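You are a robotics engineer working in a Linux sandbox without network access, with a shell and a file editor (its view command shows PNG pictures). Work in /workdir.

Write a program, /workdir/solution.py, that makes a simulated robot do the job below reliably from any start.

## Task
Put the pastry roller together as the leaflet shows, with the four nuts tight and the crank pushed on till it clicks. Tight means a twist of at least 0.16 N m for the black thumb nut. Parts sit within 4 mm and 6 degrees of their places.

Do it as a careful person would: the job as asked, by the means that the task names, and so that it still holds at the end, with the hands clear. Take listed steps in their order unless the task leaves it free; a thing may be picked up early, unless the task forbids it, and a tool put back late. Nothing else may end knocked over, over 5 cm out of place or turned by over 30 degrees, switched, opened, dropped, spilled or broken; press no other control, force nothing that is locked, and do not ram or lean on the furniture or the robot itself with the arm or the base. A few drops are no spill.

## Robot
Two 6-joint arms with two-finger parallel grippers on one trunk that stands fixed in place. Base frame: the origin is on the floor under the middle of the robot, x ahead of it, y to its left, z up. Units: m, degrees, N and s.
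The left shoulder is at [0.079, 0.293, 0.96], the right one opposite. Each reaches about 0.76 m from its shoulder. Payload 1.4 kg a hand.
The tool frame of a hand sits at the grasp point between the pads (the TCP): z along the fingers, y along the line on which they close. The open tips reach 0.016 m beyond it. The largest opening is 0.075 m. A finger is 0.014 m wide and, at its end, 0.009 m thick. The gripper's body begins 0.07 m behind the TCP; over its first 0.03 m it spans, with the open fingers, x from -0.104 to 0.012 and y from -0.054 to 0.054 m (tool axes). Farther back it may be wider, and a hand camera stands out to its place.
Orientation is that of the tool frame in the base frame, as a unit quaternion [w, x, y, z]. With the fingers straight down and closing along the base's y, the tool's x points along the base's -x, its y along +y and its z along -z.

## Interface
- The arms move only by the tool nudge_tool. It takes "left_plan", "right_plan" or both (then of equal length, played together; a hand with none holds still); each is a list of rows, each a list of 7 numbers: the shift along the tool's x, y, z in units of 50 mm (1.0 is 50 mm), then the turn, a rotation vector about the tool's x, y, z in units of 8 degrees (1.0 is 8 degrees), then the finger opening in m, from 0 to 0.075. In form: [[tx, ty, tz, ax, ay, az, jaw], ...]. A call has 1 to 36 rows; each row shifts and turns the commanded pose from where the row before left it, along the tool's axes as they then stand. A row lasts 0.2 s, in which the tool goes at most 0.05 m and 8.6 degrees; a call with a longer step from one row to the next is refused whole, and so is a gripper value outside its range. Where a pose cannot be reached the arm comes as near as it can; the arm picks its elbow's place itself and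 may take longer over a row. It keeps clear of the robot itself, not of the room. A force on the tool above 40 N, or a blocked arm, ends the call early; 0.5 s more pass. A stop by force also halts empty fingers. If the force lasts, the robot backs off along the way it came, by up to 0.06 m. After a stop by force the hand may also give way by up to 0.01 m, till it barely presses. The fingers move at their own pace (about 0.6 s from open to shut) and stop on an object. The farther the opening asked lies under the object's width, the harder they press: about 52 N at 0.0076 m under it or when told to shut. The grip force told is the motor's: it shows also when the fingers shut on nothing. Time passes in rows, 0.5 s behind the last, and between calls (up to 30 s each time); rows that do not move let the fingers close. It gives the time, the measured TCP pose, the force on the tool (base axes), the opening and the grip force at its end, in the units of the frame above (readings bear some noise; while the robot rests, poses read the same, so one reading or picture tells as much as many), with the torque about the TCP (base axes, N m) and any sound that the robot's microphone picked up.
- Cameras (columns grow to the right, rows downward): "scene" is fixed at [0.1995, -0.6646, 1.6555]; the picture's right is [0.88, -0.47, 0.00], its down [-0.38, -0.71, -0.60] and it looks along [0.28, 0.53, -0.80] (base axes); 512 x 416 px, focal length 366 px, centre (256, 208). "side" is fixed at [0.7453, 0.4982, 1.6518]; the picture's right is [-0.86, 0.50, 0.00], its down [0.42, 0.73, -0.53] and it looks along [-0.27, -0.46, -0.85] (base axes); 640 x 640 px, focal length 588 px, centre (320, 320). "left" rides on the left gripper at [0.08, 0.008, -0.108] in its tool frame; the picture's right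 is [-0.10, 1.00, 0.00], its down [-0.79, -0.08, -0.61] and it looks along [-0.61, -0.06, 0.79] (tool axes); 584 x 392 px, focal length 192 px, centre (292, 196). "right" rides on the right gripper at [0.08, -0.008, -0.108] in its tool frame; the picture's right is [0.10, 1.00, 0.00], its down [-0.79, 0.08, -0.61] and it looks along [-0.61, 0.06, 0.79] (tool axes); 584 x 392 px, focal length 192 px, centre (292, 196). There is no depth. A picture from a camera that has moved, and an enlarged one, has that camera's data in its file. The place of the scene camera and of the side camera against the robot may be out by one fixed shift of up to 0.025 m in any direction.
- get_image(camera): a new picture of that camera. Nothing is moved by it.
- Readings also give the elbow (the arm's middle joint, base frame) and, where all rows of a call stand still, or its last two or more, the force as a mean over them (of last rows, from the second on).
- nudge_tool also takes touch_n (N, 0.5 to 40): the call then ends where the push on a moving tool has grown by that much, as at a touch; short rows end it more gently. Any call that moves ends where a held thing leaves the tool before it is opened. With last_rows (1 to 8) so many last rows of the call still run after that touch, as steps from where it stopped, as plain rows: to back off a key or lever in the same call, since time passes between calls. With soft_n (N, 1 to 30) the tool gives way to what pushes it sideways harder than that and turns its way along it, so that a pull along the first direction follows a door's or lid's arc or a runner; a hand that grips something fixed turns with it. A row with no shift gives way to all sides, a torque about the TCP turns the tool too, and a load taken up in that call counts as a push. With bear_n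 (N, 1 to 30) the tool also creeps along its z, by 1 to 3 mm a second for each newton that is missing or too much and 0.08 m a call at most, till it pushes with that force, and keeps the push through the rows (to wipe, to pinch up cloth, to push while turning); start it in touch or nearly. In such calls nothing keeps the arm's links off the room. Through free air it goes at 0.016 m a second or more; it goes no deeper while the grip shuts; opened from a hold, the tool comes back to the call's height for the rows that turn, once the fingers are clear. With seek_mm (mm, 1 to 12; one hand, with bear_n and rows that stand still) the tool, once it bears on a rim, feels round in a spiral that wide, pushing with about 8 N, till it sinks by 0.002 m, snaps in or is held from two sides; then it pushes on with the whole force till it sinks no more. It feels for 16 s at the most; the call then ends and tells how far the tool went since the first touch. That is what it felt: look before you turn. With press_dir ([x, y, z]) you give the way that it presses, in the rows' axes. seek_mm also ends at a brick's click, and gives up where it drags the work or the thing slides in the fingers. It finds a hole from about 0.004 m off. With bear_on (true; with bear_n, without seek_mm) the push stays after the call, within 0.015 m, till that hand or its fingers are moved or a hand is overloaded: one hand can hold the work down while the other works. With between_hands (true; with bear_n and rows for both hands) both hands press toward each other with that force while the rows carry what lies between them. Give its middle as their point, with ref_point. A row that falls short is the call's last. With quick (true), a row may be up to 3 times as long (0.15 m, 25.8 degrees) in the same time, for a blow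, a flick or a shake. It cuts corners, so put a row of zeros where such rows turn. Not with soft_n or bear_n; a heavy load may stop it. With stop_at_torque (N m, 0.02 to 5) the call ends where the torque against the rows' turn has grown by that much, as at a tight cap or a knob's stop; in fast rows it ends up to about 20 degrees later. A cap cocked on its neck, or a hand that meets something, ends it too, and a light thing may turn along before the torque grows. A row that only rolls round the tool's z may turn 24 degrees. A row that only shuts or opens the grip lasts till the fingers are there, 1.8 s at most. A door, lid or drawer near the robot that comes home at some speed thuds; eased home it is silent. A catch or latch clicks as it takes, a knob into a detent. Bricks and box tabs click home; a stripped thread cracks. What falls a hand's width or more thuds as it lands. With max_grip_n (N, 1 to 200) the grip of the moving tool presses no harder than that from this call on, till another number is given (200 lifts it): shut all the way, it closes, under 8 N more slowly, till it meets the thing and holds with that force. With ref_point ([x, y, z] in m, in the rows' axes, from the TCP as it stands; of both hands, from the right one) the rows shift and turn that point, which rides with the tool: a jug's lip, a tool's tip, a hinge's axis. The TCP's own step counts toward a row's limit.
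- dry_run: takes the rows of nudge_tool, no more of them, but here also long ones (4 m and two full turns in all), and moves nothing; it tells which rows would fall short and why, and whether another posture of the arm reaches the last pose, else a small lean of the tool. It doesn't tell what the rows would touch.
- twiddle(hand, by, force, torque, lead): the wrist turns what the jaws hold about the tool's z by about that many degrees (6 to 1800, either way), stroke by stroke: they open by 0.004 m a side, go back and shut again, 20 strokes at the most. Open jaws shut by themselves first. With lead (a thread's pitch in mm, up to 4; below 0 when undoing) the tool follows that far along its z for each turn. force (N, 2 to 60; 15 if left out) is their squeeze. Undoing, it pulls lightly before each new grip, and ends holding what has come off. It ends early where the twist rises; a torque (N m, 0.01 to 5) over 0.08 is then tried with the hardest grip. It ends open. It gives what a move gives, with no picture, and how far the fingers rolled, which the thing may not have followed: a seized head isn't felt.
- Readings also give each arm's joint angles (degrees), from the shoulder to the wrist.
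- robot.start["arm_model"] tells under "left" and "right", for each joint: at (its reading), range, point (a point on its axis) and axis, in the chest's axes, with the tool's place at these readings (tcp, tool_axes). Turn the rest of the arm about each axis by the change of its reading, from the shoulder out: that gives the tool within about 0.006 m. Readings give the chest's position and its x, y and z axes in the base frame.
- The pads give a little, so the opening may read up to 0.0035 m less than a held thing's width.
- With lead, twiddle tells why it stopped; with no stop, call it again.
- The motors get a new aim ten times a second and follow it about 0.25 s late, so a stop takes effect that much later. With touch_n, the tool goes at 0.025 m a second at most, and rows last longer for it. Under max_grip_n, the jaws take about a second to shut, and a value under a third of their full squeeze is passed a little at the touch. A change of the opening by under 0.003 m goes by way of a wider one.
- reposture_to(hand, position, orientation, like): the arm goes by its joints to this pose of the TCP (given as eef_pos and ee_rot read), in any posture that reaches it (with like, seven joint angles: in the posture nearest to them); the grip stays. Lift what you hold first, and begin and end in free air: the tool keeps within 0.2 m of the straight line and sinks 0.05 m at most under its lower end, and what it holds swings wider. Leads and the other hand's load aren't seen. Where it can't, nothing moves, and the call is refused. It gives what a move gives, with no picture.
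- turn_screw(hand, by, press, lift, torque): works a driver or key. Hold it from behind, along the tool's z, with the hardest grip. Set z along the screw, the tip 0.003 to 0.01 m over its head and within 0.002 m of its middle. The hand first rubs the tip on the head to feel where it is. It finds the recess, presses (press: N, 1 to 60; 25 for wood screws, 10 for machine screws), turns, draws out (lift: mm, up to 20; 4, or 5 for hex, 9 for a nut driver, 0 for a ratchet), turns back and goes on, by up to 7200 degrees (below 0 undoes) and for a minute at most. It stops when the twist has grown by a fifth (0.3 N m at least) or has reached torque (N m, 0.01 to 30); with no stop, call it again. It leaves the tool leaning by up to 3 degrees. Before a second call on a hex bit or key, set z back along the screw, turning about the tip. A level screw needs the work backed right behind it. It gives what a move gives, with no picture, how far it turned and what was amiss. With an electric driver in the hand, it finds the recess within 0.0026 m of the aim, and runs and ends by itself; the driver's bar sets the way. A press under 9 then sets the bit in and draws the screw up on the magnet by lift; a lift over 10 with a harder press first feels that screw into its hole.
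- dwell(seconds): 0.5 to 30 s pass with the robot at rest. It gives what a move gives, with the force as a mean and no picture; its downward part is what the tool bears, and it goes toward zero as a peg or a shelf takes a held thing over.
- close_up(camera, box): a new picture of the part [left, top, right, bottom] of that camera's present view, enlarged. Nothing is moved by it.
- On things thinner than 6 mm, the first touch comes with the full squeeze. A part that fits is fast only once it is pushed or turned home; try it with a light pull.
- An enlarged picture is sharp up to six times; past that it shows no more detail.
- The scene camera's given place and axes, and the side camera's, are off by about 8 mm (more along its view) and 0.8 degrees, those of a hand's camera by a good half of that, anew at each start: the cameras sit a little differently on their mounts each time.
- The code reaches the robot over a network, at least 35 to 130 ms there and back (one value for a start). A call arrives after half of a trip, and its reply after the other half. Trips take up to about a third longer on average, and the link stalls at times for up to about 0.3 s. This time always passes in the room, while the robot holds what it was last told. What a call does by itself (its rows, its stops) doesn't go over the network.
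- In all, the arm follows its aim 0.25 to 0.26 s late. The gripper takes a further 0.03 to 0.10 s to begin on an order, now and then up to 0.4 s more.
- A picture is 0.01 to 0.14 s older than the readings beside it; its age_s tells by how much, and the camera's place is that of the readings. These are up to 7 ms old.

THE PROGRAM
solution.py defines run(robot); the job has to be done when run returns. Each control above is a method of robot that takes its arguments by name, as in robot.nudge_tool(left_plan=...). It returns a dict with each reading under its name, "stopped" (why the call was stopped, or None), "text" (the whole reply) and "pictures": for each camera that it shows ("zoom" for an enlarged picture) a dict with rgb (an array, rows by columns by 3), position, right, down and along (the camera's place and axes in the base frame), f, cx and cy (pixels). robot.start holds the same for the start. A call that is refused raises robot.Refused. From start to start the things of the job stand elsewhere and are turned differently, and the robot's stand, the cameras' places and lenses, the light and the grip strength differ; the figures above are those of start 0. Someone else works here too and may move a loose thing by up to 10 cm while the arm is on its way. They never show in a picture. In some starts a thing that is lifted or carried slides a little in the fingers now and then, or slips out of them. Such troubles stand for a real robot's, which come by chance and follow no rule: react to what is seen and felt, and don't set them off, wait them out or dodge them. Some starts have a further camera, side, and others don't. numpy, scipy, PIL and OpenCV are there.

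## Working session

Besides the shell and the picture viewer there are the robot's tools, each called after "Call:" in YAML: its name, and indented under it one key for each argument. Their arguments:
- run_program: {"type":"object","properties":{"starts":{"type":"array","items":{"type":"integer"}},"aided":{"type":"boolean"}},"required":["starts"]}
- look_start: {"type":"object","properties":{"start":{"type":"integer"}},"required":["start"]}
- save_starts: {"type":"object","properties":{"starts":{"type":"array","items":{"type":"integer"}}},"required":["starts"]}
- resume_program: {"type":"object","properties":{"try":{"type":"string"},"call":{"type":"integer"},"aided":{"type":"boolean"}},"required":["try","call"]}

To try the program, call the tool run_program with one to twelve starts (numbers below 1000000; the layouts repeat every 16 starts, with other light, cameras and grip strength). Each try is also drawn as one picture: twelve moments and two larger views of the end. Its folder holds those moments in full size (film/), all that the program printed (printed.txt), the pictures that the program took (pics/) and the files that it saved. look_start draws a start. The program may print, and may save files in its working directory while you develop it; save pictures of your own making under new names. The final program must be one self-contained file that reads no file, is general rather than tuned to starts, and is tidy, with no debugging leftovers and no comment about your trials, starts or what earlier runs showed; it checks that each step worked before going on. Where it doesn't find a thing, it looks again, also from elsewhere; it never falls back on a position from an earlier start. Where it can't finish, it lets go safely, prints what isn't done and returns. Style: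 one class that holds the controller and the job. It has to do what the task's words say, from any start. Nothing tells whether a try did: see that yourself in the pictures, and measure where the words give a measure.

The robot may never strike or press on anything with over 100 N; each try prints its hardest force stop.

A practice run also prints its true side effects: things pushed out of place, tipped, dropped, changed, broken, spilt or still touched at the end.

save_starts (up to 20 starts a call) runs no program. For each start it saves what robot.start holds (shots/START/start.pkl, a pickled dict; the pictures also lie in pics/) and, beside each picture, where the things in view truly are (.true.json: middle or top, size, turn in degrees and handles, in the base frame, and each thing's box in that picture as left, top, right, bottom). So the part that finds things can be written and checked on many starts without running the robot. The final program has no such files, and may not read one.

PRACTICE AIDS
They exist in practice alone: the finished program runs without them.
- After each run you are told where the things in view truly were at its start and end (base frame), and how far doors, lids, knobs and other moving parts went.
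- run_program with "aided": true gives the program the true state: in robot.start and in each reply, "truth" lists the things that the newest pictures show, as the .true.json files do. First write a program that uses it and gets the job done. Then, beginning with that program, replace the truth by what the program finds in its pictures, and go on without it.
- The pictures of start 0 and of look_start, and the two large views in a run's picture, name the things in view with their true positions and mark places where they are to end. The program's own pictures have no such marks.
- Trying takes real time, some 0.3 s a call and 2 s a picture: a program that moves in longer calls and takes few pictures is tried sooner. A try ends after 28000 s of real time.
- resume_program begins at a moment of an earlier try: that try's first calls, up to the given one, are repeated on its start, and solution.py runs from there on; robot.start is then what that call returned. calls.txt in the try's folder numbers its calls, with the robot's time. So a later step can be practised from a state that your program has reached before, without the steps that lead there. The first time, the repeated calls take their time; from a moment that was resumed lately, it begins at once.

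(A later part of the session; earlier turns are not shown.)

```bash
cd /workdir; cat src/f_act.py
```

```text
    # ---------------------------------------------------------------------- picking and placing

    def footing(self, thing):
        """How far a thing's lowest point is believed to be above the ground."""
        foot = act(thing.pose, thing.body.corners)[:, 2].min() - 2 * MM * ("roller" in thing.kind)
        return foot - self.ground(*thing.pose[:2, 3:])[0]

    def bed_down(self):
        """Sets all that lies about on the ground, as high as that is now believed to be."""
        for tray in self.loose("tray"):
            tray.pose[2, 3] = self.table()
        for thing in self.loose(*KIT, "long roller"):
            if not thing.astray or abs(self.footing(thing)) < 4 * MM:
                thing.pose = shift(z=-self.footing(thing)) @ thing.pose

    def sight(self, thing, picture):
        """Measures a loose thing anew; tells whether the picture shows it there."""
        pose, middle, blocks = thing.pose, thing.body.skin.mean(0), self.blocks(thing)
        if thing.astray:
            found = locate(thing.body, pose, picture, spread(5, 5, pose, middle), blocks)
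        else:
            pose = shift(z=-self.footing(thing)) @ pose
            found = locate(thing.body, pose, picture, spread(
                np.array([5, 5, 2]), np.array([1.5, 1.5, 3]), pose, middle), blocks)
        if found.merit > FOUND and found.share > 0.25:
            thing.pose = found.pose
        if found.share > 0.45:
            thing.missing = thing.pose is not found.pose
        return thing.pose is found.pose

    def sight_around(self, thing, picture):
        """Measures the loose things next to a thing in the same picture; gives those that are no
        longer at their places."""
        gone = []
        for other in self.loose(*KIT, "long roller", "tray"):
            nearest = norm(act(other.pose, other.body.skin) - origin(thing.pose), axis=1).min()
            if other is thing or other.missing or nearest > 0.08:
                continue
            if other.kind != "tray":
                self.sight(other, picture)
                gone += [other] * other.missing
                continue
            other.pose[2, 3] = self.table() + np.clip(self.footing(thing), -3 * MM, 3 * MM)
            doubt = spread(np.array([4, 4, 0.01]), np.array([0.01, 0.01, 0.7]), other.pose)
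            found = locate(other.body, other.pose, picture, doubt, self.blocks(other))
            if found.merit > PLAIN:
                other.pose = found.pose
        return gone

    def holding(self, arm):
        return arm.load is not None and arm.gap > max(arm.width - 4 * MM, 0.6 * MM)

    def inspect(self, arm, slide=1.0):
        """Measures how the load sits in the hand, unless the machine hides it."""
        load = arm.load
        load.pose = self.pose(arm) @ arm.grip
        picture = self.photo_of(arm, act(load.pose, load.body.corners), 0.012)
        for slide in (slide, 2.5) if self.holding(arm) else ():
            doubt = spread(np.array([4 * slide, 0.8, 4 * slide]), np.array([1.5, 6 * slide, 1.5]),
                           arm.grip, act(inv(arm.grip), [PAD * EZ])[0])
            found = locate(load.body, load.pose, picture, doubt, self.blocks(load),
                           0.1 if slide < 1 else 0.01)
            if found.share < 0.45 and slide < 1:
                return
            if found.merit > (FOUND if slide > 2 else SURE):
                arm.grip, load.pose = inv(picture.tool) @ found.pose, found.pose
                return
        raise Setback(f"the {load.kind} does not sit in the hand as it should")

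    def go(self, arm, tool):
        self.attempt = arm, self.reach(arm, tool[None])[0]
        if not self.travel(*self.attempt):
            raise Setback("the arm did not get to where it had to go")

    @staticmethod
    def is_far(thing):
        return min(norm((origin(thing.pose) - shoulder)[:2]) for shoulder in SHOULDER.values()) > 0.6

    def hover_by(self, arm, thing, tool):
        """Hovers over a grasp and measures the thing and its neighbours, from farther off if the
        view is blocked."""
        for offset in (HOVER, (0.03, 0, 0.1)):
            self.go(arm, shift(*offset) @ tool)
            picture = self.photo_of(arm, act(thing.pose, thing.body.corners), 0.05)
            if self.sight(thing, picture):
                gone = self.sight_around(thing, picture)
                for other in gone:
                    self.refind(other)
                if gone or offset is not HOVER:
                    self.go(arm, shift(*HOVER) @ tool)
                return
            if thing.missing:
                break
        raise Setback(f"the {thing.kind} is not where it was", thing)

    def approach(self, things, places):
        """Hovers over one of the things; gives a grasp that suits what the camera sees there."""
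        self.bed_down()
        plan = self.plan_fetch(things, places)
        for _ in range(4):
            if np.isinf(plan.cost) or plan.cost > STRAIN and self.is_far(things[0]):
                self.drag(things[0])
                plan = self.plan_fetch(things, places)
            if np.isinf(plan.cost):
                break
            arm, thing, hover = plan.arm, plan.thing, plan.tool
            self.open_freely(arm, plan.gap)
            self.hover_by(arm, thing, hover)
            plan = self.plan_pick(arm, thing, plan.places, self.relief(floor=-1), hover)
            if np.isinf(plan.cost):
                plan = self.plan_fetch([thing], places)
            elif np.all(np.array(apart(hover, plan.tool)) < (0.02, 17)):
                return plan
        raise Setback(f"no grasp for the {things[0].kind} is within reach")

    def pick(self, plan):
        arm, goal = plan.arm, plan.tool
        if abs(plan.gap - arm.jaw) > 3 * MM:
            self.set_jaws(arm, plan.gap)
        self.settle(arm, shift(*HOVER * 0.7) @ goal, 2.5 * MM, EZ, tries=3)
        self.glide(arm, goal, 0.012)
        if miss(self.pose(arm), goal) < 9 * MM:
            self.settle(arm, goal, 1.6 * MM, tries=1)
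            self.settle(arm, goal, 3.5 * MM, tries=2)
        if miss(self.pose(arm), goal) > 5 * MM:
            self.glide(arm, shift(*HOVER) @ goal)
            plan.thing.misses += 1
            raise Setback(f"the fingers did not get to the {plan.thing.kind}")
        self.set_jaws(arm, 0)
        arm.load, arm.grip, arm.width = plan.thing, plan.grip, plan.width
        if not self.holding(arm) or arm.gap > plan.width + 1.2 * MM:
            arm.load = None
            self.set_jaws(arm, plan.gap)
            self.glide(arm, shift(*HOVER) @ goal)
            plan.thing.misses += 1
            raise Setback(f"the fingers did not close on the {plan.thing.kind}", plan.thing)
        self.glide(arm, shift(*HOVER) @ goal)
        if plan.thing.astray:
            self.back_off(arm)
        self.inspect(arm)
        plan.thing.misses = 0

    def release(self, arm, way_out, room=SEAT_ROOM):
        """Lets go; a heavy load's weight is handed over first, so that the arm does not spring."""
        if "roller" in arm.load.kind:
            self.ease(arm)
        self.set_jaws(arm, min(0.075, arm.gap + room))
        arm.load.pose, arm.load = self.pose(arm) @ arm.grip, None
        self.glide(arm, shift(*way_out) @ self.pose(arm))

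    def set_down(self, arm, places, planned=()):
        """Puts the load on a free spot, from where it is best taken to the places."""
        thing = arm.load
        thing.pose = self.pose(arm) @ arm.grip
        for stands in chain(planned, self.detours(thing, places, self.relief(floor=-1))):
            pose = self.plan_place(arm, stands)
            if pose is not None:
                break
        else:
            raise Setback(f"there is no room to put the {thing.kind} down")
        self.go(arm, shift(*HOVER) @ pose @ inv(arm.grip))
        self.glide(arm, pose @ inv(arm.grip), 0.012)
        self.release(arm, HOVER, stands.room)
        thing.pose, thing.astray, thing.regrasps = pose, False, thing.regrasps + 1
        if not self.sight(thing, self.photo_of(arm, act(pose, thing.body.corners), 0.03)):
            thing.missing = True

    def fetch(self, seat):
        """Takes a part for the seat, by way of a stand if need be; gives the arm that holds it."""
        things, place = self.loose(seat.kind), self.base.pose @ seat.pose
        things = [thing for thing in things if norm(origin(thing.pose - place)[:2]) < 0.03] or things
        for _ in range(5):
            things = [thing for thing in things if not thing.missing] or things
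            if things[0].missing:
                self.refind(things[0])
            plan = self.approach(things, self.places_of(seat))
            self.pick(plan)
            arm, things = plan.arm, [plan.thing]
            if self.plan_place(arm, self.places_of(seat)) is not None:
                return arm
            self.set_down(arm, self.places_of(seat), [plan.places] * (plan.places.moves is LIFT))
        raise Setback(f"the {seat.kind} cannot be brought to its place")

    # -------------------------------------------------------------------------------- building

    def view_machine(self, arm):
        """Measures the load and the base; gives a picture, and the base's pose as the hand has to
        take it in this posture."""
        if arm.load is not None:
            self.inspect(arm, 0.5)
        for _ in range(2):
            picture = self.photo_of(arm, act(self.base.pose, self.base.body.corners), 0.005)
            found = self.sight_base([picture])
            if not found.good and found.share > 0.2:
                found = self.sight_base([picture], (8, 5, 3, 1.5, 0.7, 0.4), least=0.38)
            if found.good or found.share <= 0.2:
                return self.register(picture), found.pose
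            self.read(self.robot.dwell(seconds=2))
        raise Setback("the base is not where it was", self.base)

    def align(self, arm, local, within, way):
        """Brings the load to a pose in the base's frame; gives the base's pose for this posture."""
        for _ in range(4):
            _, base = self.view_machine(arm)
            goal, way_now = base @ local @ inv(arm.grip), base[:3, :3] @ way
            if miss(self.pose(arm), goal, way_now) < 1.3 * within:
                break
            self.settle(arm, goal, within, way_now)
        return base

    def hover_over(self, arm, seat):
        """Takes the load to the start of its way in; gives its pose there and the one in which to
        let go, both in the base's frame."""
        place = self.plan_place(arm, self.places_of(seat))
        if place is None:
            raise Setback(f"the {seat.kind} cannot be put in as it is held")
        local = inv(self.base.pose) @ place
        above = shift(*(seat.way_in - origin(local - seat.pose)).clip(0)) @ local
        self.go(arm, self.base.pose @ shift(z=0.008) @ above @ inv(arm.grip))
        return above, local

    def fingertips(self, thing, point, moves=LIFT):
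        """The arm and the pose with which shut fingers best touch a thing at a point."""
        yaw, pitch, roll = grid(np.arange(-180, 180, 15), np.arange(-45, 46, 7.5), np.arange(-48, 49, 8))
        tools = shift(*point) @ hanging(yaw, pitch, roll) @ shift(z=-17 * MM)
        relief, plans = self.relief(-1, thing), []
        for arm in self.arms:
            effort = np.abs(self.joints(arm, tools) - arm.q).max(1) / 20 + np.abs(roll) / 10
            plans.append((self.rate(arm, tools[None], 0, self.table(), effort, relief, moves), arm))
        best, arm = min(plans, key=lambda plan: plan[0].costs[0])
        if np.isinf(best.costs[0]):
            raise Setback(f"the {thing.kind} is out of reach")
        self.set_jaws(arm, 0)
        return arm, tools[best.columns[0]]

    def press(self, thing, local):
        """Pushes down on a part with shut fingers, as far as a point in the base's frame."""
        arm, tool = self.fingertips(thing, act(self.base.pose, [local])[0])
        above, below = shift(z=np.array([0.04, -0.012])) @ inv(self.base.pose) @ tool
        self.go(arm, self.base.pose @ above)
        _, base = self.view_machine(arm)
        self.settle(arm, base @ above, 1.5 * MM, EZ)
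        self.glide(arm, base @ below, 0.01, rest=1)
        self.glide(arm, base @ above, start=base @ below)
        self.open_freely(arm, 0.05)

    def drag(self, thing):
        """Draws a part that cannot be grasped to a better place, with shut fingers on top of it."""
        points = act(thing.pose, thing.body.skin)
        top = points[points[:, 2] > points[:, 2].max() - 1.5 * MM]
        before = top[norm(top - top.mean(0), axis=1).argmin()]
        spot, pull = act(inv(thing.pose), [before]), shift(*self.plan_drag(thing))
        arm, tool = self.fingertips(thing, before, np.r_[[pull], LIFT])
        self.hover_by(arm, thing, tool)
        tool = shift(*act(thing.pose, spot)[0] - before) @ tool
        depth = 4 * MM + 0.03 * norm(origin(tool)[:2] - SHOULDER[arm.name][:2]) ** 2
        self.glide(arm, shift(z=0.015) @ tool)
        self.settle(arm, shift(z=0.01) @ tool, 2 * MM, tries=2)
        tools = shift(z=np.array([0.01, -depth, -depth, 0.04])) @ [tool, tool, pull @ tool, pull @ tool]
        self.follow(arm, self.legs(arm, tools), 0.008)
        self.open_freely(arm, 0.05)
        thing.pose = pull @ thing.pose
        self.refind(thing)
        self.bed_down()

    def onlooker(self, point):
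        """An arm whose camera has a point of the machine in view."""
        arm = min(self.arms, key=lambda arm: norm(origin(self.pose(arm)) - point))
        if norm(origin(self.pose(arm)) - point) > 0.18:
            arm = self.nearer_arm(point)
            self.look_at(arm, point, 0.28)
        return arm

    def seating(self, thing, seat):
        """Finds a part on the base, at its seat or stuck above it; gives its offset from there."""
        place = origin(self.base.pose @ seat.pose)
        doubt = spread(1.5, np.array([6 if seat.kind == "crank" else 1.5, 1.5, 1.5]))
        arm, postures = self.onlooker(place), []
        for _ in range(3):
            if postures:
                self.look_at(arm, place, 0.26, postures)
            picture, base = self.view_machine(arm)
            fits = [locate(thing.body, pose, picture, doubt, self.blocks(thing))
                    for pose in base @ seat.landings]
            best = max(fits, key=lambda found: found.merit + 0.12 * (found is fits[0]))
            if best.merit > FOUND:
                thing.pose = self.base.pose @ inv(base) @ best.pose
                return untwist(inv(base @ seat.pose) @ best.pose)
            postures.append(arm.q)
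        raise Setback(f"the {thing.kind} is not on the base", thing)

    def enter(self, arm, seat):
        """Takes the load a little way into its seat; if it meets the rim, it feels for the way in
        at spots ever farther around.

        Gives the tool's pose there, and the one in which to let go.
        """
        above, local = self.hover_over(arm, seat)
        way, axes = unit(seat.way_in), turn(Y, 90 * (seat.kind == "crank"))
        if "roller" in seat.kind:
            above = shift(z=0.026) @ local
        start, end = origin(np.array([above, local]) - seat.pose) @ way
        depths = np.maximum([start, seat.rim - 7 * MM, seat.rim - 12 * MM], end) - start
        spots, bias = scatter(4.5 * MM, seat.play), np.zeros(2)
        for group in np.split(spots, range(4, len(spots), 6)):
            base = self.align(arm, above, (1.7 if seat.kind in FRAMES else 1) * MM, way)
            frame, last = base @ axes, [self.pose(arm)]
            for spot in group:
                poses = frame @ shift(*spot - bias, depths) @ inv(axes) @ above
                tools = poses @ inv(arm.grip)
                ran = self.follow(arm, self.legs(arm, [*last, *tools[:2]]), 0.006)
                error = origin(self.pose(arm) @ arm.grip - poses[1]) @ frame[:3, :3]
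                last = [tools[1], tools[0]]
                if ran and error[Z] < 4.5 * MM:
                    ran, last[0] = self.glide(arm, tools[2], 0.006, tools[1]), tools[2]
                    if origin(self.pose(arm) @ arm.grip - poses[2]) @ frame[:3, Z] < 5.5 * MM:
                        return tools[2], base @ local @ inv(arm.grip)
                if not (ran and self.holding(arm)):
                    break
                bias += 0.6 * (error[:2].clip(-4 * MM, 4 * MM) - bias)
            self.glide(arm, base @ above @ inv(arm.grip), start=last[0] if ran else None)
        raise Setback(f"the {seat.kind} does not go in")

    def coax(self, arm, seated):
        """Works a block that has come down on the end of a roller past it, with a sideways push."""
        outward = unit(origin(seated @ arm.grip - self.base.pose) * [1, 1, 0])
        for force in (3, -3, 5, -5):
            lag = origin(self.pose(arm) - seated)[Z]
            if lag < 8 * MM or not self.holding(arm):
                break
            up = self.straight(arm, seated, shift(z=lag + 8 * MM) @ seated)
            down = up[::-1] + self.strain(arm, force * outward)
            self.follow(arm, np.r_[up, down, up[:1]], 0.006, rest=1)

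    def insert(self, arm, seat):
        """Lowers the load to its seat and lets go; what goes in a frame is shaken off its rim."""
        entered, seated = self.enter(arm, seat)
        self.glide(arm, seated, 0.012, start=entered)
        if seat.kind in BLOCKS:
            self.coax(arm, seated)
        if seat.kind in FRAMES:
            shake = shift(z=-MM) @ spiral(3.5 * MM, 24, turns=2) @ seated
            self.follow(arm, self.reach(arm, np.r_[[seated], shake]), 0.004)
            self.settle(arm, seated, 1.5 * MM, EZ, tries=3)
        top = self.base.pose @ shift(*seat.way_in) @ seat.pose
        self.release(arm, max(0.03, origin(top - seated @ arm.grip)[Z]) * EZ)

    def confirm(self, thing, seat):
        """Makes sure that a part sits at its place. A block that sticks is pressed home; if that
        does not help, it has to come off again."""
        for presses in range(3):
            offset = self.seating(thing, seat)
            if seat.kind not in BLOCKS or offset[Z] < 3.5 * MM or presses == 2:
                break
            self.press(thing, origin(seat.pose) + thing.body.corners[:, Z].max() * EZ)
        if norm(offset[:3] * [1, 1, 0.7]) > 3.8 * MM or norm(offset[3:]) > 5:
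            thing.misses += int(offset[Z] > 10 * MM)
            raise Setback(f"the {thing.kind} does not sit at its place", thing)
```

```bash
cd /workdir; cat src/e_plan.py src/g_nut.py src/h_crank.py src/i_job.py
```

```text
    # -------------------------------------------------------------------------------- planning

    @staticmethod
    def dread(arm, q):
        """How near some joint angles are to those in which the present step went wrong."""
        return sum((np.exp(-(norm(q - mishap, axis=-1) / 20) ** 2) for mishap in arm.mishaps), 0 * q[..., 0])

    def rate(self, arm, tools, gaps, floors, costs, relief, moves=LIFT, drop=0.0, least=2, closing=None):
        """Chooses from each row of tool poses the cheapest, counting reach and clearance in.

        The moves have to be within reach as well, with the least leeway.  Gives the costs (infinite
        where none will do), the columns, and how much higher the tool has to stop (up to the drop).
        """
        size = tools.shape[:2]
        gaps, floors, costs = (np.broadcast_to(a, size).copy() for a in (gaps, floors, costs))
        tips = (tools[..., 2, :] @ [0, 0, 16 * MM, 1] - np.abs(tools[..., 2, 0]) * 7 * MM
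                - np.abs(tools[..., 2, 1]) * (gaps / 2 + 5 * MM)) - floors - 2.4 * MM
        live = np.nonzero(np.isfinite(costs) & (tools[..., 2, 2] < -0.5) & (tips > -drop))
        room = np.zeros(size)
        for part in zip(*(np.array_split(index, 1 + len(index) // 20000) for index in live)):
            q = self.joints(arm, moves[:, None] @ tools[part])
            room[part] = leeway(q).min(0)
            costs[part] += 5 * self.dread(arm, q).max(0)
        costs += np.where(room > least, ramp(room, 14, -10) * 8, np.inf) + 3 * ramp(tips, 4.6 * MM, 0)
        costs += 5 * np.arccos(np.clip(-tools[..., 2, 2], -1, 1)) ** 2
        best = Record(costs=np.full(size[0], np.inf), columns=np.zeros(size[0], int),
                      lifts=np.zeros(size[0]))
        order, width = np.argsort(costs), 50 if size[0] == 1 else 1
        level = moves[:2][moves[:2, 2, 3] < MM]
        for first in range(0, min(size[1], 2000 if size[0] == 1 else 64), width):
            rows, ranks = np.nonzero(np.take_along_axis(costs, order[:, first:first + width], 1)
                                     < best.costs[:, None] - (first > 4 * width) * 3)
            columns = order[rows, first + ranks]
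            q = self.joints(arm, level[:, None] @ tools[rows, columns])
            lifts = np.maximum(self.shortfall(arm, relief, q, gaps[rows, columns]).max(0),
                               -tips[rows, columns, None]).clip(0)
            if closing is not None:
                fingers = hand_skin(closing.widths[columns])[:, len(PALM_SKIN):]
                lifts = np.maximum(lifts, self.sunk(closing.relief, act(
                    tools[rows, columns], fingers))[:, [0, 0, 1, 1]])
            totals = (costs[rows, columns][:, None] + [7, 2, 0.6, 0]
                      + np.where(lifts > drop, np.inf, lifts / 0.006))
            for row, column, total, lift in zip(rows, columns, totals, lifts):
                if total.min() < best.costs[row]:
                    best.costs[row], best.columns[row] = total.min(), column
                    best.lifts[row] = lift[total.argmin()]
        return best

    def rate_places(self, arm, kind, places, hold, relief, least=2):
        """For each of the holds: the best of the places to put a part."""
        return self.rate(arm, places.poses @ hold.poses[:, None], hold.widths[:, None] + places.room,
                         act(places.poses, SHAPES[kind].corners)[..., 2].min(1),
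                         places.costs + hold.costs[:, None], relief, places.moves, places.drop, least)

    def plan_pick(self, arm, thing, places, relief, near=None):
        """The cheapest grasp by which the arm can take a thing and put it to one of the places;
        preferably near a given pose."""
        poses = thing.pose @ spins(thing.kind)
        hold = holds(thing.kind, poses)
        onward = self.rate_places(arm, thing.kind, places, hold, relief).costs
        # A far part may have to be taken askew; the closing fingers then turn it.
        askew = len(poses) == 1
        spin, index, yaw, roll, room = grid(
            np.arange(len(poses)), np.flatnonzero(np.isfinite(onward)),
            (0, 15, -15, 30, -30, 45, -45) if askew else [0],
            [0] if "roller" in thing.kind else (0, 8, -8, 16, -16, 24, -24), (12 * MM, 20 * MM))
        if not len(index):
            return Record(cost=np.inf)
        pads = poses[spin] @ hold.poses[index] @ shift(z=PAD)
        centres = shift(*origin(pads).T)
        tilts = twist(np.c_[np.zeros((len(roll), 3)), unit(np.cross(EZ, pads[:, :3, 1])) * roll[:, None]])
        tools = centres @ turn(Z, yaw) @ tilts @ inv(centres) @ pads @ shift(z=-PAD)
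        gaps = np.minimum(0.075, hold.widths[index] / np.cos(np.radians(yaw)) + room
                          + 0.02 * np.tan(np.radians(np.abs(yaw) + np.abs(roll) / 2)))
        costs = onward[index] + np.abs(yaw) / 5 + np.abs(roll) / 2 - room / 0.008
        eyes = origin(tools @ arm.mount) + HOVER
        costs += 8 * hidden(TRUNK.planes[:1], centre_of(thing), eyes)
        if near is not None:
            distance, angle = apart(near, tools)
            costs += np.minimum(3, distance / 0.01 + angle / 10)
        caution = 2.5 * MM * min(thing.misses, 2)
        closing = Record(relief=self.relief(-1, thing) + caution, widths=hold.widths[index])
        best = self.rate(arm, tools[None], gaps, act(thing.pose, thing.body.corners)[:, 2].min(),
                         costs, relief + caution, closing=closing)
        k = best.columns[0]
        return Record(cost=best.costs[0], arm=arm, thing=thing, places=places, tool=tools[k],
                      gap=gaps[k], width=hold.widths[index[k]], skew=abs(yaw[k]) + abs(roll[k]),
                      grip=inv(spins(thing.kind)[spin[k]] @ hold.poses[index[k]]))

    def plan_place(self, arm, places):
        """The pose in which to let go of the load, at the cheapest of the places, or None."""
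        hold = Record(poses=inv(arm.grip)[None], widths=np.array([arm.width]), costs=np.zeros(1))
        best = self.rate_places(arm, arm.load.kind, places, hold, self.relief(floor=-1), 0.3)
        if np.isfinite(best.costs[0]):
            return shift(z=best.lifts[0]) @ places.poses[best.columns[0]]

    def places_of(self, seat):
        moves = shift(*np.outer(seat.way_in, [0, 1]))
        if seat.kind == "nut":
            moves = np.r_[moves, seat.pose @ turn(Z, [40, -40]) @ inv(seat.pose)]
        return Record(poses=self.base.pose @ seat.poses, costs=seat.costs,
                      moves=self.base.pose @ moves @ inv(self.base.pose), drop=seat.drop,
                      room=0 if seat.kind == "crank" else SEAT_ROOM)

    def stands(self, thing, places, relief, turns):
        """Free places on the table where a thing lies so many turns from upright, with the cost
        of going on from there to its places."""
        kind = thing.kind
        rest = next(way for way, count in [resting(thing), *rests(kind)] if count == turns)
        x, y, yaw = grid(np.arange(0.22, 0.6, 0.015), np.arange(-0.6, 0.6, 0.015),
                         np.arange(0, 360, 15) if kind != "nut" or turns else [0])
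        poses = shift(x, y, self.ground(x, y)) @ turn(Z, yaw) @ rest
        i, j = map_cells(act(poses, thing.body.skin[::max(1, len(thing.body.skin) // 50)]))
        costs = np.where((self.level[i, j] & (relief[i, j, 2] < self.table())).all(1), 0, np.inf)
        costs += 2 * (relief[i, j, 3] > self.table()).any(1)
        for end in (thing.pose, places.poses[0]):
            costs += 2 * (norm(origin(poses - end)[:, :2], axis=1) / 0.3) ** 2
        chosen = np.argsort(costs - self.dice.gumbel(0, 2.5, len(costs)))[:200]
        poses, costs = poses[chosen], costs[chosen] + 6 * thing.regrasps
        places = self.stands(thing, places, relief, turns - 1) if turns else places
        hold, onward = holds(kind, rest @ spins(kind)), []
        tools = poses[:, None, None] @ spins(kind)[::2, None] @ hold.poses
        tools = tools.reshape(len(poses), -1, 4, 4)
        for arm in self.arms:
            ahead = self.rate_places(arm, kind, places, hold, relief).costs
            onward.append(self.rate(arm, tools, np.resize(hold.widths, tools.shape[1]) + 0.02,
                                    self.table(), np.resize(ahead, tools.shape[1]), relief).costs)
        costs = costs + np.min(onward, 0)
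        best = np.argsort(costs)[:len(costs) // (2 if len(spins(kind)) > 1 else 1)]
        return Record(poses=(poses[best, None] @ twins(kind)).reshape(-1, 4, 4), moves=LIFT,
                      costs=np.repeat(costs[best], len(twins(kind))), drop=8 * MM,
                      room=STAND_ROOM)

    def detours(self, thing, places, relief):
        """Yields stands where a thing lies a turn nearer to upright, then ones where it lies as
        it does now."""
        turns = resting(thing)[1]
        for count in range(max(0, turns - 1), turns + 1):
            yield self.stands(thing, places, relief, count)

    def ground(self, x, y):
        """The height of the table, or of a tray's floor."""
        points, heights = np.c_[x, y, 0 * x], self.table() + 0 * x
        for tray in self.loose("tray"):
            within = (np.abs(act(inv(tray.pose), points)) < TRAY * MM)[:, :2].all(1)
            heights = heights + TRAY_FLOOR * MM * within
        return heights

    def plan_fetch(self, things, places):
        """The best grasp of any of the things, for their places or else for a stand on the way."""
        relief = self.relief(floor=-1)
        plans = [self.plan_pick(arm, thing, places, relief) for thing in things for arm in self.arms]
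        for thing in things if min(plan.cost for plan in plans) > DETOUR else ():
            for stands in self.detours(thing, places, relief):
                plans += [self.plan_pick(arm, thing, stands, relief) for arm in self.arms]
                if min(plan.cost for plan in plans[-2:]) < np.inf:
                    break
        return min(plans, key=lambda plan: plan.cost)

    def plan_drag(self, thing):
        """The level shift that best takes a thing to open ground within easy reach."""
        angles, lengths = grid(np.arange(0, 360, 15), (0.03, 0.06, 0.09))
        pulls, points = turn(Z, angles)[:, :3, 0] * lengths[:, None], act(thing.pose, thing.body.skin)
        swept = points + np.linspace(0, 1, 16)[:, None, None, None] * pulls[:, None]
        heights, ends = self.relief(-1, thing)[map_cells(swept)], swept[-1].mean(1)
        blocked = (heights[..., 0] > swept[..., Z] + 4 * MM).mean(-1)
        reach = norm(ends[:, None, :2] - np.array([*SHOULDER.values()])[:, :2], axis=2).min(1)
        slender = np.ptp(points[:, Z]) / np.ptp(points @ unit(pulls).T, axis=0)
        costs = (200 * (blocked.max(0) - blocked[0]) + 8 * (heights[-1, ..., 3] > self.table()).mean(-1)
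                 + ((reach - 0.4) / 0.08) ** 2 + 10 * ramp(slender, 1, 1.6)
                 + 50 * ((ends[:, X] < 0.23) | (np.abs(ends[:, Y]) > 0.6)))
        return pulls[np.argmin(costs - self.dice.gumbel(0, 0.3, len(costs)))]

    # ------------------------------------------------------------------------------------ nuts

    def stroke(self, arm, nut, pose, grips):
        """The longest clockwise turn of a nut about a pose in the base's frame that the arm can
        make with one of the grips; gives the nut's poses along it, and the grip."""
        poses = pose @ turn(Z, np.arange(360, -360, -STROKE_STEP))
        tools = self.base.pose @ poses @ inv(grips)[:, None]
        q = self.joints(arm, tools)
        free = np.minimum(leeway(q), leeway(self.joints(arm, shift(z=0.01) @ tools))) > 2
        free[free] = self.clearance(arm, self.relief(without=nut), q[free], NUT_GAP) > 0
        lengths = np.zeros(free.shape, int)
        for k in range(len(poses)):
            lengths[:, k] = np.minimum(STROKE // STROKE_STEP, lengths[:, k - 1] + 1) * free[:, k]
        starts = np.take_along_axis(self.dread(arm, q), np.arange(len(poses)) - (lengths - 1).clip(0), 1)
        worth = lengths * grips[:, 2, 2, None] ** 4 / (1 + starts)
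        row, end = np.unravel_index(worth.argmax(), worth.shape)
        return poses[end + 1 - lengths[row, end]:end + 1], grips[row]

    def thread_holds(self, arm, start):
        """Pulls lightly at a nut whose aim lies a little below the stud's tip; if the hand stays
        behind in an odd place, it pulls once more from there."""
        pulled, pull = shift(z=0.021) @ start, 0.014 * EZ
        self.glide(arm, pulled, 0.005, start, rest=1)
        lag = origin(pulled - self.pose(arm))
        if lag[Z] > 8.5 * MM and norm(lag - pull) > 5 * MM:
            self.ease(arm)
            pulled = shift(*pull) @ self.pose(arm)
            self.glide(arm, pulled, 0.005, rest=1)
        caught = self.holding(arm) and origin(pulled - self.pose(arm))[Z] > 8.5 * MM
        if caught:
            self.glide(arm, shift(*-pull) @ pulled, 0.005, pulled)
        return caught

    def start_nut(self, arm, seat):
        """Turns the nut on its stud with a slight wobble, till a light pull shows that the thread
        has caught."""
        nut, up = arm.load, shift(*seat.way_in)
        for wobble in np.array([2, 3, 3, 4, 4]) * MM:
            poses, _ = self.stroke(arm, nut, shift(z=0.008) @ seat.pose, arm.grip[None])
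            if len(poses) * STROKE_STEP < 45:
                break
            poses = shift(z=-0.008) @ poses
            self.go(arm, self.base.pose @ shift(z=0.008) @ up @ poses[0] @ inv(arm.grip))
            base = self.align(arm, up @ poses[0], 1 * MM, EZ)
            tools = base @ shift(z=2 * MM) @ spiral(wobble, len(poses)) @ poses @ inv(arm.grip)
            self.glide(arm, tools[0], 0.005)
            self.follow(arm, self.reach(arm, tools), len(poses) * 0.24 * MM)
            if self.thread_holds(arm, tools[-1]):
                return self.release(arm, 0.03 * EZ)
        raise Setback("the nut does not catch the thread")

    def turn_nut(self, arm, tools, slowly):
        """Plays a stroke, in small steps once the nut resists; gives how far it got, and whether
        the twist became firm."""
        path = self.reach(arm, tools)
        if not slowly and self.follow(arm, path, stop_at_torque=0.25):
            return len(path), False
        first = 0 if slowly else norm(path - arm.q, axis=1).argmin()
        for k in range(first, min(first + 15, len(path) - 1)):
            self.follow(arm, path[k:k + 2], rest=2)
            if self.reply[arm.name + "_torque"][Z] > TIGHT:
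                return k + 2, True
        return min(first + 16, len(path)), False

    def tighten(self, nut, seat):
        """Runs a nut down its stud, stroke by stroke, till it takes a firm twist in two grips in a
        row; the second is higher, so that a finger that jams cannot feign it."""
        height = np.clip(self.seating(nut, seat)[Z], 0, 0.009)
        pitches = np.array([0, 10, -10, 20, -20, 30, -30])
        grips = inv(shift(z=15 * MM) @ hanging(0, pitches) @ shift(z=-PAD))
        plans = [(*self.stroke(arm, nut, nut.seat, grips), arm) for arm in self.arms]
        poses, grip, arm = max(plans, key=lambda plan: len(plan[0]) / (1 + len(plan[2].mishaps))
                               - 50 * norm(origin(self.pose(plan[2]) - nut.pose)))
        if len(poses) * STROKE_STEP < 30:
            raise Setback("the nut cannot be turned from here")
        tools = poses @ inv(grip)
        self.open_freely(arm, NUT_GAP)
        self.go(arm, self.base.pose @ shift(z=0.04) @ tools[0])
        _, base = self.view_machine(arm)
        self.settle(arm, base @ shift(z=0.028) @ tools[0], 3 * MM, EZ, tries=2)
        self.glide(arm, base @ shift(z=height) @ tools[0], 0.012)
        firm = turned = 0
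        while firm < 2 and turned < 11 * 360:
            stroke = base @ shift(z=max(0, height - turned * THREAD / 360) + 2 * MM * firm) @ tools
            self.settle(arm, stroke[0], 2.5 * MM, tries=2)
            self.set_jaws(arm, 0)
            count, tight = self.turn_nut(arm, stroke, firm > 0) if arm.gap > 0.024 else (0, False)
            self.set_jaws(arm, NUT_GAP)
            if not count:
                break
            firm, turned = (firm + 1) * tight, turned + count * STROKE_STEP
            if firm < 2:
                self.follow(arm, np.r_[[arm.q], self.reach(arm, stroke[count - 1::-1])], rest=1)
        self.glide(arm, shift(z=0.04) @ self.pose(arm))
        down = self.seating(nut, seat)[Z] < 4 * MM
        if turned >= 11 * 360 and not down:
            nut.misses += 1
            raise Setback("the nut does not run down its stud", nut)
        if firm < 2 or not down:
            raise Setback("the nut is not tight")

    # ----------------------------------------------------------------------------------- crank

    def push_crank(self, arm):
        """Bears on the hub straight along the shaft, ever harder and with a slight wobble, till a
        click is heard or the machine gives way; then takes the push back."""
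        aim, hub, axis = arm.aim, self.pose(arm) @ arm.grip, self.base.pose[:3, X]
        newton = self.strain(arm, -axis)
        tilts = np.c_[np.zeros((9, 4)), origin(spiral(2.0, 9, turns=1))[:, :2]]
        wobble = self.reach(arm, hub @ twist(tilts) @ inv(arm.grip))
        for force in range(0, 21, 3):
            if self.clicked or origin(hub - self.pose(arm) @ arm.grip) @ axis > 0.018:
                break
            forces = np.linspace(force, force + 9, 9).clip(None, force + 3)[:, None]
            if not self.send(arm, aim + forces * newton + (wobble - wobble[0]) * (force > 0)):
                return
        self.send(arm, np.linspace(arm.aim, aim, 5))

    def start_crank(self, arm, seat):
        """Slides the crank on the shaft and pushes it home. A loose crank would fall, so it is only
        let go if it has clicked or does not come off again."""
        self.clicked = False
        for _ in range(2):
            entered, _ = self.enter(arm, seat)
            self.push_crank(arm)
            if not self.clicked:
                clear = shift(*self.base.pose[:3, :3] @ seat.way_in) @ entered
                self.glide(arm, clear, 0.006, entered, rest=1)
                if apart(self.pose(arm), clear)[0] < 0.012:
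                    continue
                self.ease(arm)
            return self.release(arm, HOVER, 7 * MM)
        raise Setback("the crank does not click")

    def confirm_crank(self, crank, seat):
        spot = origin(self.base.pose @ seat.pose @ shift(0.04))
        self.look_at(self.nearer_arm(spot), spot, 0.26)
        if self.seating(crank, seat)[X] > 2.5 * MM and not self.clicked:
            raise Setback("the crank is not home", crank)

    # --------------------------------------------------------------------------------- the job

    def recover(self, setback, seat):
        """Gets back to empty hands and a true picture of the workplace."""
        if self.attempt:
            self.attempt[0].mishaps.append(self.attempt[1])
        if setback.thing is not None:
            setback.thing.missing, setback.thing.seat, setback.thing.home = True, None, False
        for arm in self.arms:
            if arm.load is not None and not self.holding(arm):
                arm.load.pose, arm.load.missing = self.pose(arm) @ arm.grip, True
                arm.load = None
            self.back_off(arm)
        for arm in self.arms:
            if arm.load is not None:
                self.set_down(arm, self.places_of(seat))
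        if self.base.missing:
            self.find_base(self.nearer_arm(origin(self.base.pose)))
        place = self.base.pose @ seat.pose
        for thing in self.loose(seat.kind):
            if thing.missing:
                self.refind(thing, self.base.pose @ seat.landings)
            offset = np.abs(origin(inv(place) @ thing.pose))
            threaded = seat.kind in (*BLOCKS, "nut") and offset[:Z].max() < 5 * MM and not thing.misses
            if self.clicked if seat.kind == "crank" else threaded or offset.max() < 3 * MM:
                thing.seat = seat.pose

    def make_way(self, seat):
        """Moves those parts for a seat aside that the machine would shut in as it grows."""
        places, coming = self.places_of(seat), LEAFLET[:FIRST_STEP[seat.kind]]
        for thing in self.loose(seat.kind):
            if thing.regrasps > 1 or norm(origin(thing.pose - self.base.pose)) > 0.22:
                continue
            reliefs = self.relief(-1), self.relief(-1, coming=coming)
            now, later = (min(self.plan_pick(arm, thing, places, relief).cost for arm in self.arms)
                          for relief in reliefs)
            if later > max(DETOUR, now + 6):
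                thing.regrasps += 1
                stands = self.stands(thing, places, reliefs[1], resting(thing)[1])
                plan = self.approach([thing], stands)
                self.pick(plan)
                self.set_down(plan.arm, places, [stands])

    def install(self, seat):
        """Puts a part on the machine, unless it is there already, and makes it fast."""
        begin, finish = {"nut": (self.start_nut, self.tighten),
                         "crank": (self.start_crank, self.confirm_crank)}.get(
                             seat.kind, (self.insert, self.confirm))
        thing = next((t for t in self.things if t.seat is seat.pose), None)
        if thing is None:
            arm = self.fetch(seat)
            thing = arm.load
            begin(arm, seat)
            thing.seat = seat.pose
        finish(thing, seat)
        thing.home, thing.pose = True, self.base.pose @ thing.seat

    def persist(self, task, seat):
        """Does a task for a seat, and begins anew after each setback."""
        setback = self.attempt = None
        for arm in self.arms:
            arm.mishaps = []
        for _ in range(8):
            try:
                if setback:
                    self.recover(setback, seat)
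                return task(seat)
            except Setback as error:
                setback = error
        raise setback

    def put_away(self, arm):
        """Puts the load on a free spot, or else lowers it till it touches and lets go."""
        try:
            self.set_down(arm, self.places_of(LEAFLET[FIRST_STEP[arm.load.kind]]))
        except Setback:
            self.glide(arm, shift(z=-0.25) @ self.pose(arm), touch_n=8)
            self.release(arm, HOVER)

    def retire(self):
        """Empties the hands and takes them away from the machine."""
        for arm in self.arms:
            with suppress(Setback):
                self.back_off(arm)
                if self.holding(arm):
                    self.put_away(arm)
        for arm in self.arms:
            with suppress(Setback):
                self.drive(arm, self.rest_joints(arm), self.relief())

    def work(self):
        """Does the whole job, or says what is left of it."""
        steps = list(LEAFLET)
        try:
            self.calibrate()
            self.survey()
            for number in FIRST_STEP.values():
                self.persist(self.make_way, LEAFLET[number])
            while steps:
                self.persist(self.install, steps[0])
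                del steps[0]
        except (Setback, self.robot.Refused, np.linalg.LinAlgError) as error:
            left = Counter(step.kind for step in steps)
            print(f"Stopped because {error}. Not done:",
                  ", ".join(f"{count} x {kind}" for kind, count in left.items()))
        self.retire()
```

```bash
cd /workdir; for d in runs/055_start*; do echo "== $d"; awk '/STEP 14 pan/,/STEP 15/' $d/log.txt | grep -E "PICK|ENTER|release|SEATED|SETBACK|glide" | cut -c1-220; done; cat dev/d38.py
```

```text
== runs/055_start128
[767 1901] PICK pan right cost 3.6 skew 0 gap 23 tool [ 506.  -410.6  768.    99.   178.1] grip [ 0.  25.5 25. ]
[782 1920]   ENTER True aim [ 0. 78. 15. -0.  0.] at [ 0.7 77.8 16.9 -0.1  0.1] F [ 0.31 -0.06  0.9 ]
[783 1921]   ENTER True aim [ 0. 78. 15. -0.  0.] at [ 0.7 77.8 16.9 -0.1  0.1] F [0.74 0.5  0.5 ]
[785 1924]   release pan [ 0.2 77.5 13.8  0.1  0.1]
[788 1926] SEATED pan [ 0.8  1.9 -0.1 -1.2  0.4 -0.5] merits [0.84]
== runs/055_start129
[708 1644] PICK pan left cost 19.9 skew 30 gap 35 tool [629.4  27.7 766.  154.8 134.6] grip [-6.4 25.5 28.4]
[715 1653]     glide True off [-3.4  1.  -5.3  0.1  0.6 -0.1] F [-0.8, 0.8, -1.1]
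[720 1660]     glide True off [-1.5  1.6 -5.3  0.7  0.2  0.1] F [1.5, 0.0, -1.7]
[724 1663]   ENTER True aim [-0. 78. 15.  0.  0.] at [ 0.6 77.3 16.7 -0.6  0.3] F [-1.    0.09  0.1 ]
[725 1664]   ENTER True aim [-0. 78. 15.  0.  0.] at [ 0.6 77.3 16.7 -0.6  0.3] F [-1.   -0.31  0.3 ]
[728 1668]   release pan [ 1.6 76.9 16.6 -0.2  0.3]
[731 1670] SEATED pan [ 0.4 -0.2  1.1 -0.9 -1.   0.3] merits [0.62]
== runs/055_start130
[709 1634] PICK pan right cost 4.1 skew 0 gap 23 tool [ 463.9 -356.4  772.3  -90.3  172.4] grip [ 1.2 25.5 24.9]
[723 1660]     glide True off [ 3.9 -0.1 14.8 -2.3 -1.  -0.8] F [4.8, 0.5, -0.6]
[724 1662]     glide True off [ 1.7  0.5  7.3 -0.7  0.1 -0.2] F [1.3, 0.6, 0.4]
[729 1665]   ENTER True aim [ 0. 78. 15. -0.  0.] at [-0.  81.9 22.4 -0.1  0.8] F [-0.59  0.56  1.8 ]
[730 1668]   ENTER True aim [ 0.  75.6 15.  -0.   0. ] at [-0.  76.3 18.1 -0.1  0.2] F [ 0.31 -1.31 -0.5 ]
[731 1668]   ENTER True aim [ 0.  75.6 15.  -0.   0. ] at [-0.  76.3 18.1 -0.1  0.2] F [ 0.77 -1.52  1.4 ]
[734 1672]     glide True off [ 3.   1.1  6.  -0.7  0.7  0. ] F [4.1, 0.2, 3.6]
[735 1673]     glide True off [ 1.9  2.4  5.  -0.7  0.6 -0.2] F [3.1, 0.3, 6.3]
[736 1674]     glide True off [ 1.6  2.   4.8 -0.6  0.5 -0.3] F [-2.7, -0.1, 4.5]
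[736 1674]   release pan [-1.7 80.9 21.3  0.2  1. ]
[738 1677]     glide True off [ -3.6  -2.6 -16.6   1.7   0.    0.4] F [-1.6, -0.4, -1.4]
[739 1677] SEATED pan [ 1.2  0.5  1.7 -1.   0.5 -0.4] merits [0.76]
== runs/055_start131
[750 1716] PICK pan right cost 3.5 skew 0 gap 23 tool [ 407.  -402.1  771.2   90.2  178.1] grip [ 0.  25.5 25. ]
[760 1738]   ENTER True aim [ 0. 78. 15. -0.  0.] at [-0.4 77.  14.2  0.3  0.1] F [-0.11  0.19 -0.2 ]
[761 1739]   ENTER True aim [ 0. 78. 15. -0.  0.] at [ 0.2 77.3 14.2  0.2  0.1] F [-0.17 -0.51 -1.1 ]
[763 1743]   release pan [-0.3 77.9 15.6  0.4  0.4]
[766 1745] SEATED pan [-0.   1.2  2.9 -2.2 -0.6  0.5] merits [0.77]
== runs/055_start132
[681 1669] PICK pan right cost 5.7 skew 0 gap 23 tool [ 553.4 -408.5  770.2 -137.5  164.8] grip [-22.3 -25.5  24.7]
[694 1686]   ENTER True aim [  0.  78.  15. 180.   0.] at [  -1.    76.8   16.4 -180.     0.4] F [-0.25  1.39  1.9 ]
[695 1687]   ENTER True aim [  0.  78.  15. 180.   0.] at [  -1.    76.8   16.4 -180.     0.4] F [0.27 0.81 0.6 ]
[698 1691]   release pan [  0.8  78.   16.8 179.9   0.3]
[700 1693]     glide True off [-2.9 -2.6 -6.6 -0.6  0.5  0.2] F [0.4, -0.9, -1.0]
[701 1693] SEATED pan [-0.4 -0.3 -2.   0.6 -0.4  0.2] merits [0.6]
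== runs/055_start133
[712 1747] PICK pan right cost 15.9 skew 8 gap 24 tool [ 602.6 -194.4  766.3 -107.5  163.2] grip [-22.3  25.5  24.7]
[713 1750]     glide True off [-6.6 -1.3 -7.9 -1.2  0.8  0.2] F [-0.3, -0.5, -1.0]
[725 1768]   ENTER True aim [ 0. 78. 15. -0.  0.] at [-1.  80.2 18.2  0.3  0.5] F [ 0.82 -1.19  1.2 ]
[726 1769]   ENTER True aim [ 0. 78. 15. -0.  0.] at [-1.  80.2 18.2  0.3  0.5] F [-1.3  -0.02  0.8 ]
[731 1775]   release pan [-0.2 79.5 18.4  0.3  0.6]
[733 1777]     glide True off [-2.9 -0.1 -7.   0.9 -0.1  0. ] F [-1.1, -0.3, -1.1]
[734 1777] SEATED pan [ 0.4  0.7  2.1  0.4 -0.1  0.7] merits [0.51]
== runs/055_start134
[811 1935] PICK pan right cost 14.9 skew 30 gap 35 tool [ 644.2 -222.2  767.1 -156.3  150.2] grip [ -4.5 -25.5  23.8]
[825 1955]   ENTER True aim [  0.  78.  15. 180.   0.] at [ -1.3  78.6  15.2 179.9   0.2] F [0.04 0.6  1.1 ]
[826 1956]   ENTER True aim [  0.  78.  15. 180.   0.] at [ -1.2  78.3  14.4 179.9   0.2] F [0.44 0.57 1.2 ]
[829 1960]   release pan [  -1.6   78.2   14.6 -180.     0.4]
[832 1962] SEATED pan [-1.5 -0.2 -2.1 -1.1  1.   2.5] merits [0.51]
== runs/055_start135
[678 1601] PICK pan right cost 3.8 skew 0 gap 23 tool [ 362.5 -359.6  769.    89.9  177.8] grip [ 0.  25.5 25. ]
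[691 1626]   ENTER True aim [ 0. 78. 15. -0.  0.] at [ 1.3 78.6 15.2 -0.1  0.2] F [-0.87  1.3   1.9 ]
[692 1627]   ENTER True aim [ 0. 78. 15. -0.  0.] at [ 0.7 78.4 15.2 -0.   0.2] F [-1.51  0.96  1.8 ]
[694 1630]   release pan [-0.5 78.2 16.3 -0.3  0.1]
[697 1632] SEATED pan [ 1.7  3.2  3.5 -3.1 -0.6 -0.7] merits [0.66]
[697 1632] SETBACK the pan does not sit at its place
[706 1684] PICK pan right cost 43.4 skew 0 gap 23 tool [ 441.1 -177.7  778.9  -83.7  178.4] grip [-36.   25.5   7. ]
[711 1705] SETBACK the fingers did not close on the pan
[733 1782] PICK pan right cost 9.5 skew 0 gap 23 tool [ 438.7 -157.   782.3   96.3  172.5] grip [-18.8 -25.5  24.9]
[746 1799]   ENTER True aim [  0.  78.  15. 180.   0.] at [ -0.3  77.6  16.7 179.7   0.4] F [-0.45 -0.46  1.6 ]
[747 1800]   ENTER True aim [  0.  78.  15. 180.   0.] at [ -0.3  77.6  16.7 179.7   0.4] F [-0.43 -1.16 -0.1 ]
[749 1803]   release pan [ -1.   77.1  15.1 180.    0.4]
[752 1805] SEATED pan [-0.4  0.6 -2.3  2.5 -0.1 -0.3] merits [0.66]
== runs/055_start136
[701 1647] PICK pan right cost 5.1 skew 0 gap 23 tool [ 572.  -334.8  767.5  -85.   172.7] grip [ 1.2 25.5 24.9]
[710 1664]   ENTER True aim [ 0. 78. 15.  0.  0.] at [-0.3 77.5 17.7  0.   0.3] F [-0.1 -0.1  3. ]
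[711 1665]   ENTER True aim [ 0. 78. 15.  0.  0.] at [-0.6 77.4 17.8  0.   0.4] F [ 0.1  -0.09  3.1 ]
[713 1668]   release pan [-1.4 77.6 17.5 -0.1  0.8]
[716 1670] SEATED pan [-1.3 -1.4  1.4  0.  -0.3 -0. ] merits [0.81]
== runs/055_start140
[714 1694] PICK pan right cost 19.8 skew 0 gap 66 tool [ 393.6 -304.   769.5  -89.   149.9] grip [-4.5  0.  29.8]
[724 1713]   ENTER True aim [-0.  78.  57.3 -0.   0. ] at [-2.7 77.6 55.4  0.3  0.2] F [-0.06  0.4   0.6 ]
[725 1714]   ENTER True aim [-0.  78.  57.3 -0.   0. ] at [-2.9 77.3 55.4  0.2  0.3] F [-0.03  0.2  -0.1 ]
[728 1718]   release pan [-0.3 78.7 56.4  0.2  0.4]
[731 1721] SEATED pan [-0.3 -0.1  1.4  0.7 -0.1 -0.3] merits [0.77]
== runs/055_start141
[881 1987] PICK pan right cost 4.0 skew 0 gap 23 tool [ 448.7 -463.   774.9   90.8  179.5] grip [  0.  -25.5  25. ]
[895 2008]   ENTER True aim [ -0.1  78.   15.  180.    0. ] at [   1.1   77.5   16.4 -179.9    0.2] F [0.53 0.4  1.6 ]
[896 2009]   ENTER True aim [ -0.1  78.   15.  180.    0. ] at [   0.6   77.4   16.5 -179.9    0.1] F [0.22 0.44 1.7 ]
[898 2012]   release pan [  0.3  76.4  16.9 179.6   0.2]
[901 2015] SEATED pan [-1.1 -0.7  2.9  0.8  1.9 -0.3] merits [0.69]
== runs/055_start142
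[724 1735] PICK pan right cost 3.7 skew 0 gap 23 tool [ 462.5 -393.   772.3 -125.7  179.2] grip [-0.  25.5 25. ]
[738 1758]   ENTER True aim [-0. 78. 15.  0.  0.] at [-0.7 78.2 17.   0.1  0.2] F [-0.36  1.01  1.8 ]
[739 1759]   ENTER True aim [-0. 78. 15.  0.  0.] at [-0.7 78.2 17.   0.1  0.2] F [-0.04  1.5   1.2 ]
[741 1762]   release pan [-1.  78.2 17.5  0.5  0. ]
[744 1765] SEATED pan [-1.   0.2  2.4 -0.3 -0.2  0.4] merits [0.73]
import sys; sys.path.insert(0,'dev')
from off import *
import re,os
D=[]
for r in sorted(glob.glob('runs/05[145]_start*')):
    run=r.split('/')[1]
    if not os.path.exists(r+'/s15.pkl'): continue
    L=open(r+'/log.txt').read(); L=L[:L.index('DUMP 15')]
    picks=list(re.finditer(r'PICK pan (\w+)',L)); a=picks[-1].group(1); tail=L[picks[-1].start():]
    ins=[(int(n),float(g)) for n,g in re.findall(r'inspect pan pic (\d+).*gap ([\d.]+)',tail)]
    seatn=int(re.findall(r'base \w+ pic (\d+)',tail)[-1])
    s=load(run,'s15.pkl'); arm=[x for x in s.arms if x.name==a][0]; G=arm.grip
    ny=G[:3,1]*np.sign(G[1,1]); wall=(inv(G)@[0,0,PAD,1])[:3]*1e3
    print(run,a,ins,'yaw %.1f roll %.1f'%tuple(np.degrees([ny[0],ny[2]])),'pad in pan',wall)
    def lean(p): 
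        d=dict(vars(p)); d.pop('arm'); d.pop('truth'); return d
    D.append(dict(run=run,G=G,hand=[lean(pic(s,n,True)) for n,_ in ins],seat=lean(pic(s,seatn)),base=s.base.pose,gap=ins[-1][1],blocks=s.blocks([t for t in s.things if t.kind=='pan'][0])))
pickle.dump(D,open('/tmp/pan.pkl','wb'))
```

```bash
cd /workdir; awk '/STEP 14 pan/,/STEP 15/' runs/055_start133/log.txt | cut -c1-230; ls runs/055_start133 | head -40; ls runs/055_start133/film
```

```text
[709 1739] STEP 14 pan
[712 1747] sight pan pic 712 merit 0.57 score 0.57 share 0.96 moved [-6.7 -0.5 -2.3  0.7 -0.1  0. ] 
[712 1747] PICK pan right cost 15.9 skew 8 gap 24 tool [ 602.6 -194.4  766.3 -107.5  163.2] grip [-22.3  25.5  24.7]
[713 1750]     glide True off [-6.6 -1.3 -7.9 -1.2  0.8  0.2] F [-0.3, -0.5, -1.0]
[714 1751]   settle 2 [-15.1  -1.8 -11.6   0.6  -0.4   0. ] -> [-1.5 -1.6 -4.1  0.2 -0.2  0.1]
[715 1753]   settle 0 [ 1.   0.2  0.7  0.1 -0.   0.1] -> [ 1.   0.2  0.7  0.1 -0.   0.1]
[715 1753]   settle 0 [ 1.   0.2  0.7  0.1 -0.   0.1] -> [ 1.   0.2  0.7  0.1 -0.   0.1]
[716 1754]   shut 1.5
[718 1756] inspect pan pic 718 merit 0.72 score 0.72 share 0.66 gap 1.5 moved [-2.1 -0.  -0.5 -0.2 -1.9 -0. ] 
[720 1764] inspect pan pic 720 merit 0.62 score 0.62 share 0.61 gap 1.5 moved [-0.4 -0.   1.5  0.5 -0.3  1. ] 
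[721 1764] base right pic 721 score 0.49 share 0.36 innov [ 0.5 -0.9  0.3 -0.  -0.1  0.2] -> [ 436.91 -158.46  742.62  -91.2 ] 
[722 1766]   settle 1 [-2.5 -0.7  0.2  1.  -0.2  1.2] -> [-0.5  0.1 -1.8 -0.   0.1  0.2]
[723 1766] inspect pan pic 723 merit 0.62 score 0.62 share 0.62 gap 1.5 moved [-0.4  0.1  1.4  0.5  0.1  0.2] 
[724 1766] base right pic 724 score 0.51 share 0.36 innov [-0.  -0.5  1.2  0.1 -0.1  0.3] -> [ 436.81 -158.36  742.73  -91.11] 
[725 1768]   ENTER True aim [ 0. 78. 15. -0.  0.] at [-1.  80.2 18.2  0.3  0.5] F [ 0.82 -1.19  1.2 ]
[726 1769]   ENTER True aim [ 0. 78. 15. -0.  0.] at [-1.  80.2 18.2  0.3  0.5] F [-1.3  -0.02  0.8 ]
[731 1775]   settle 3 [ 0.7  1.7 -3.2 -0.6 -0.2 -0.3] -> [-0.5  1.6 -2.5 -0.5 -0.1 -0. ]
[731 1775]   release pan [-0.2 79.5 18.4  0.3  0.6]
[733 1777]     glide True off [-2.9 -0.1 -7.   0.9 -0.1  0. ] F [-1.1, -0.3, -1.1]
[734 1777] base right pic 734 score 0.54 share 0.39 innov [ 1.6  1.   0.7  0.2 -0.1  0.2] -> [ 436.92 -158.64  742.8   -91.07] 
[734 1777] SEATED pan [ 0.4  0.7  2.1  0.4 -0.1  0.7] merits [0.51]
[734 1777] DUMP 15
[734 1777] STEP 15 feed table
calls.txt
film
film.png
joints.txt
log.txt
o0066_sight.jpg
o0071_hand.jpg
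o0076_sight.jpg
o0080_sight.jpg
o0087_hand.jpg
o0089_hand.jpg
o0093_hand.jpg
o0101_seat.jpg
o0104_sight.jpg
o0107_sight.jpg
o0113_hand.jpg
o0115_hand.jpg
o0120_hand.jpg
o0128_seat.jpg
o0131_sight.jpg
o0137_hand.jpg
o0139_hand.jpg
o0142_hand.jpg
o0149_seat.jpg
o0153_sight.jpg
o0159_hand.jpg
o0161_hand.jpg
o0164_hand.jpg
o0175_seat.jpg
o0179_sight.jpg
o0186_hand.jpg
o0188_hand.jpg
o0191_hand.jpg
o0200_seat.jpg
o0204_sight.jpg
o0209_hand.jpg
o0214_sight.jpg
o0218_sight.jpg
o0225_hand.jpg
o0227_hand.jpg
00_0s.png
01_38s.png
02_97s.png
03_203s.png
04_296s.png
05_411s.png
06_658s.png
07_916s.png
08_1130s.png
09_1332s.png
10_1655s.png
11_1934s.png
```

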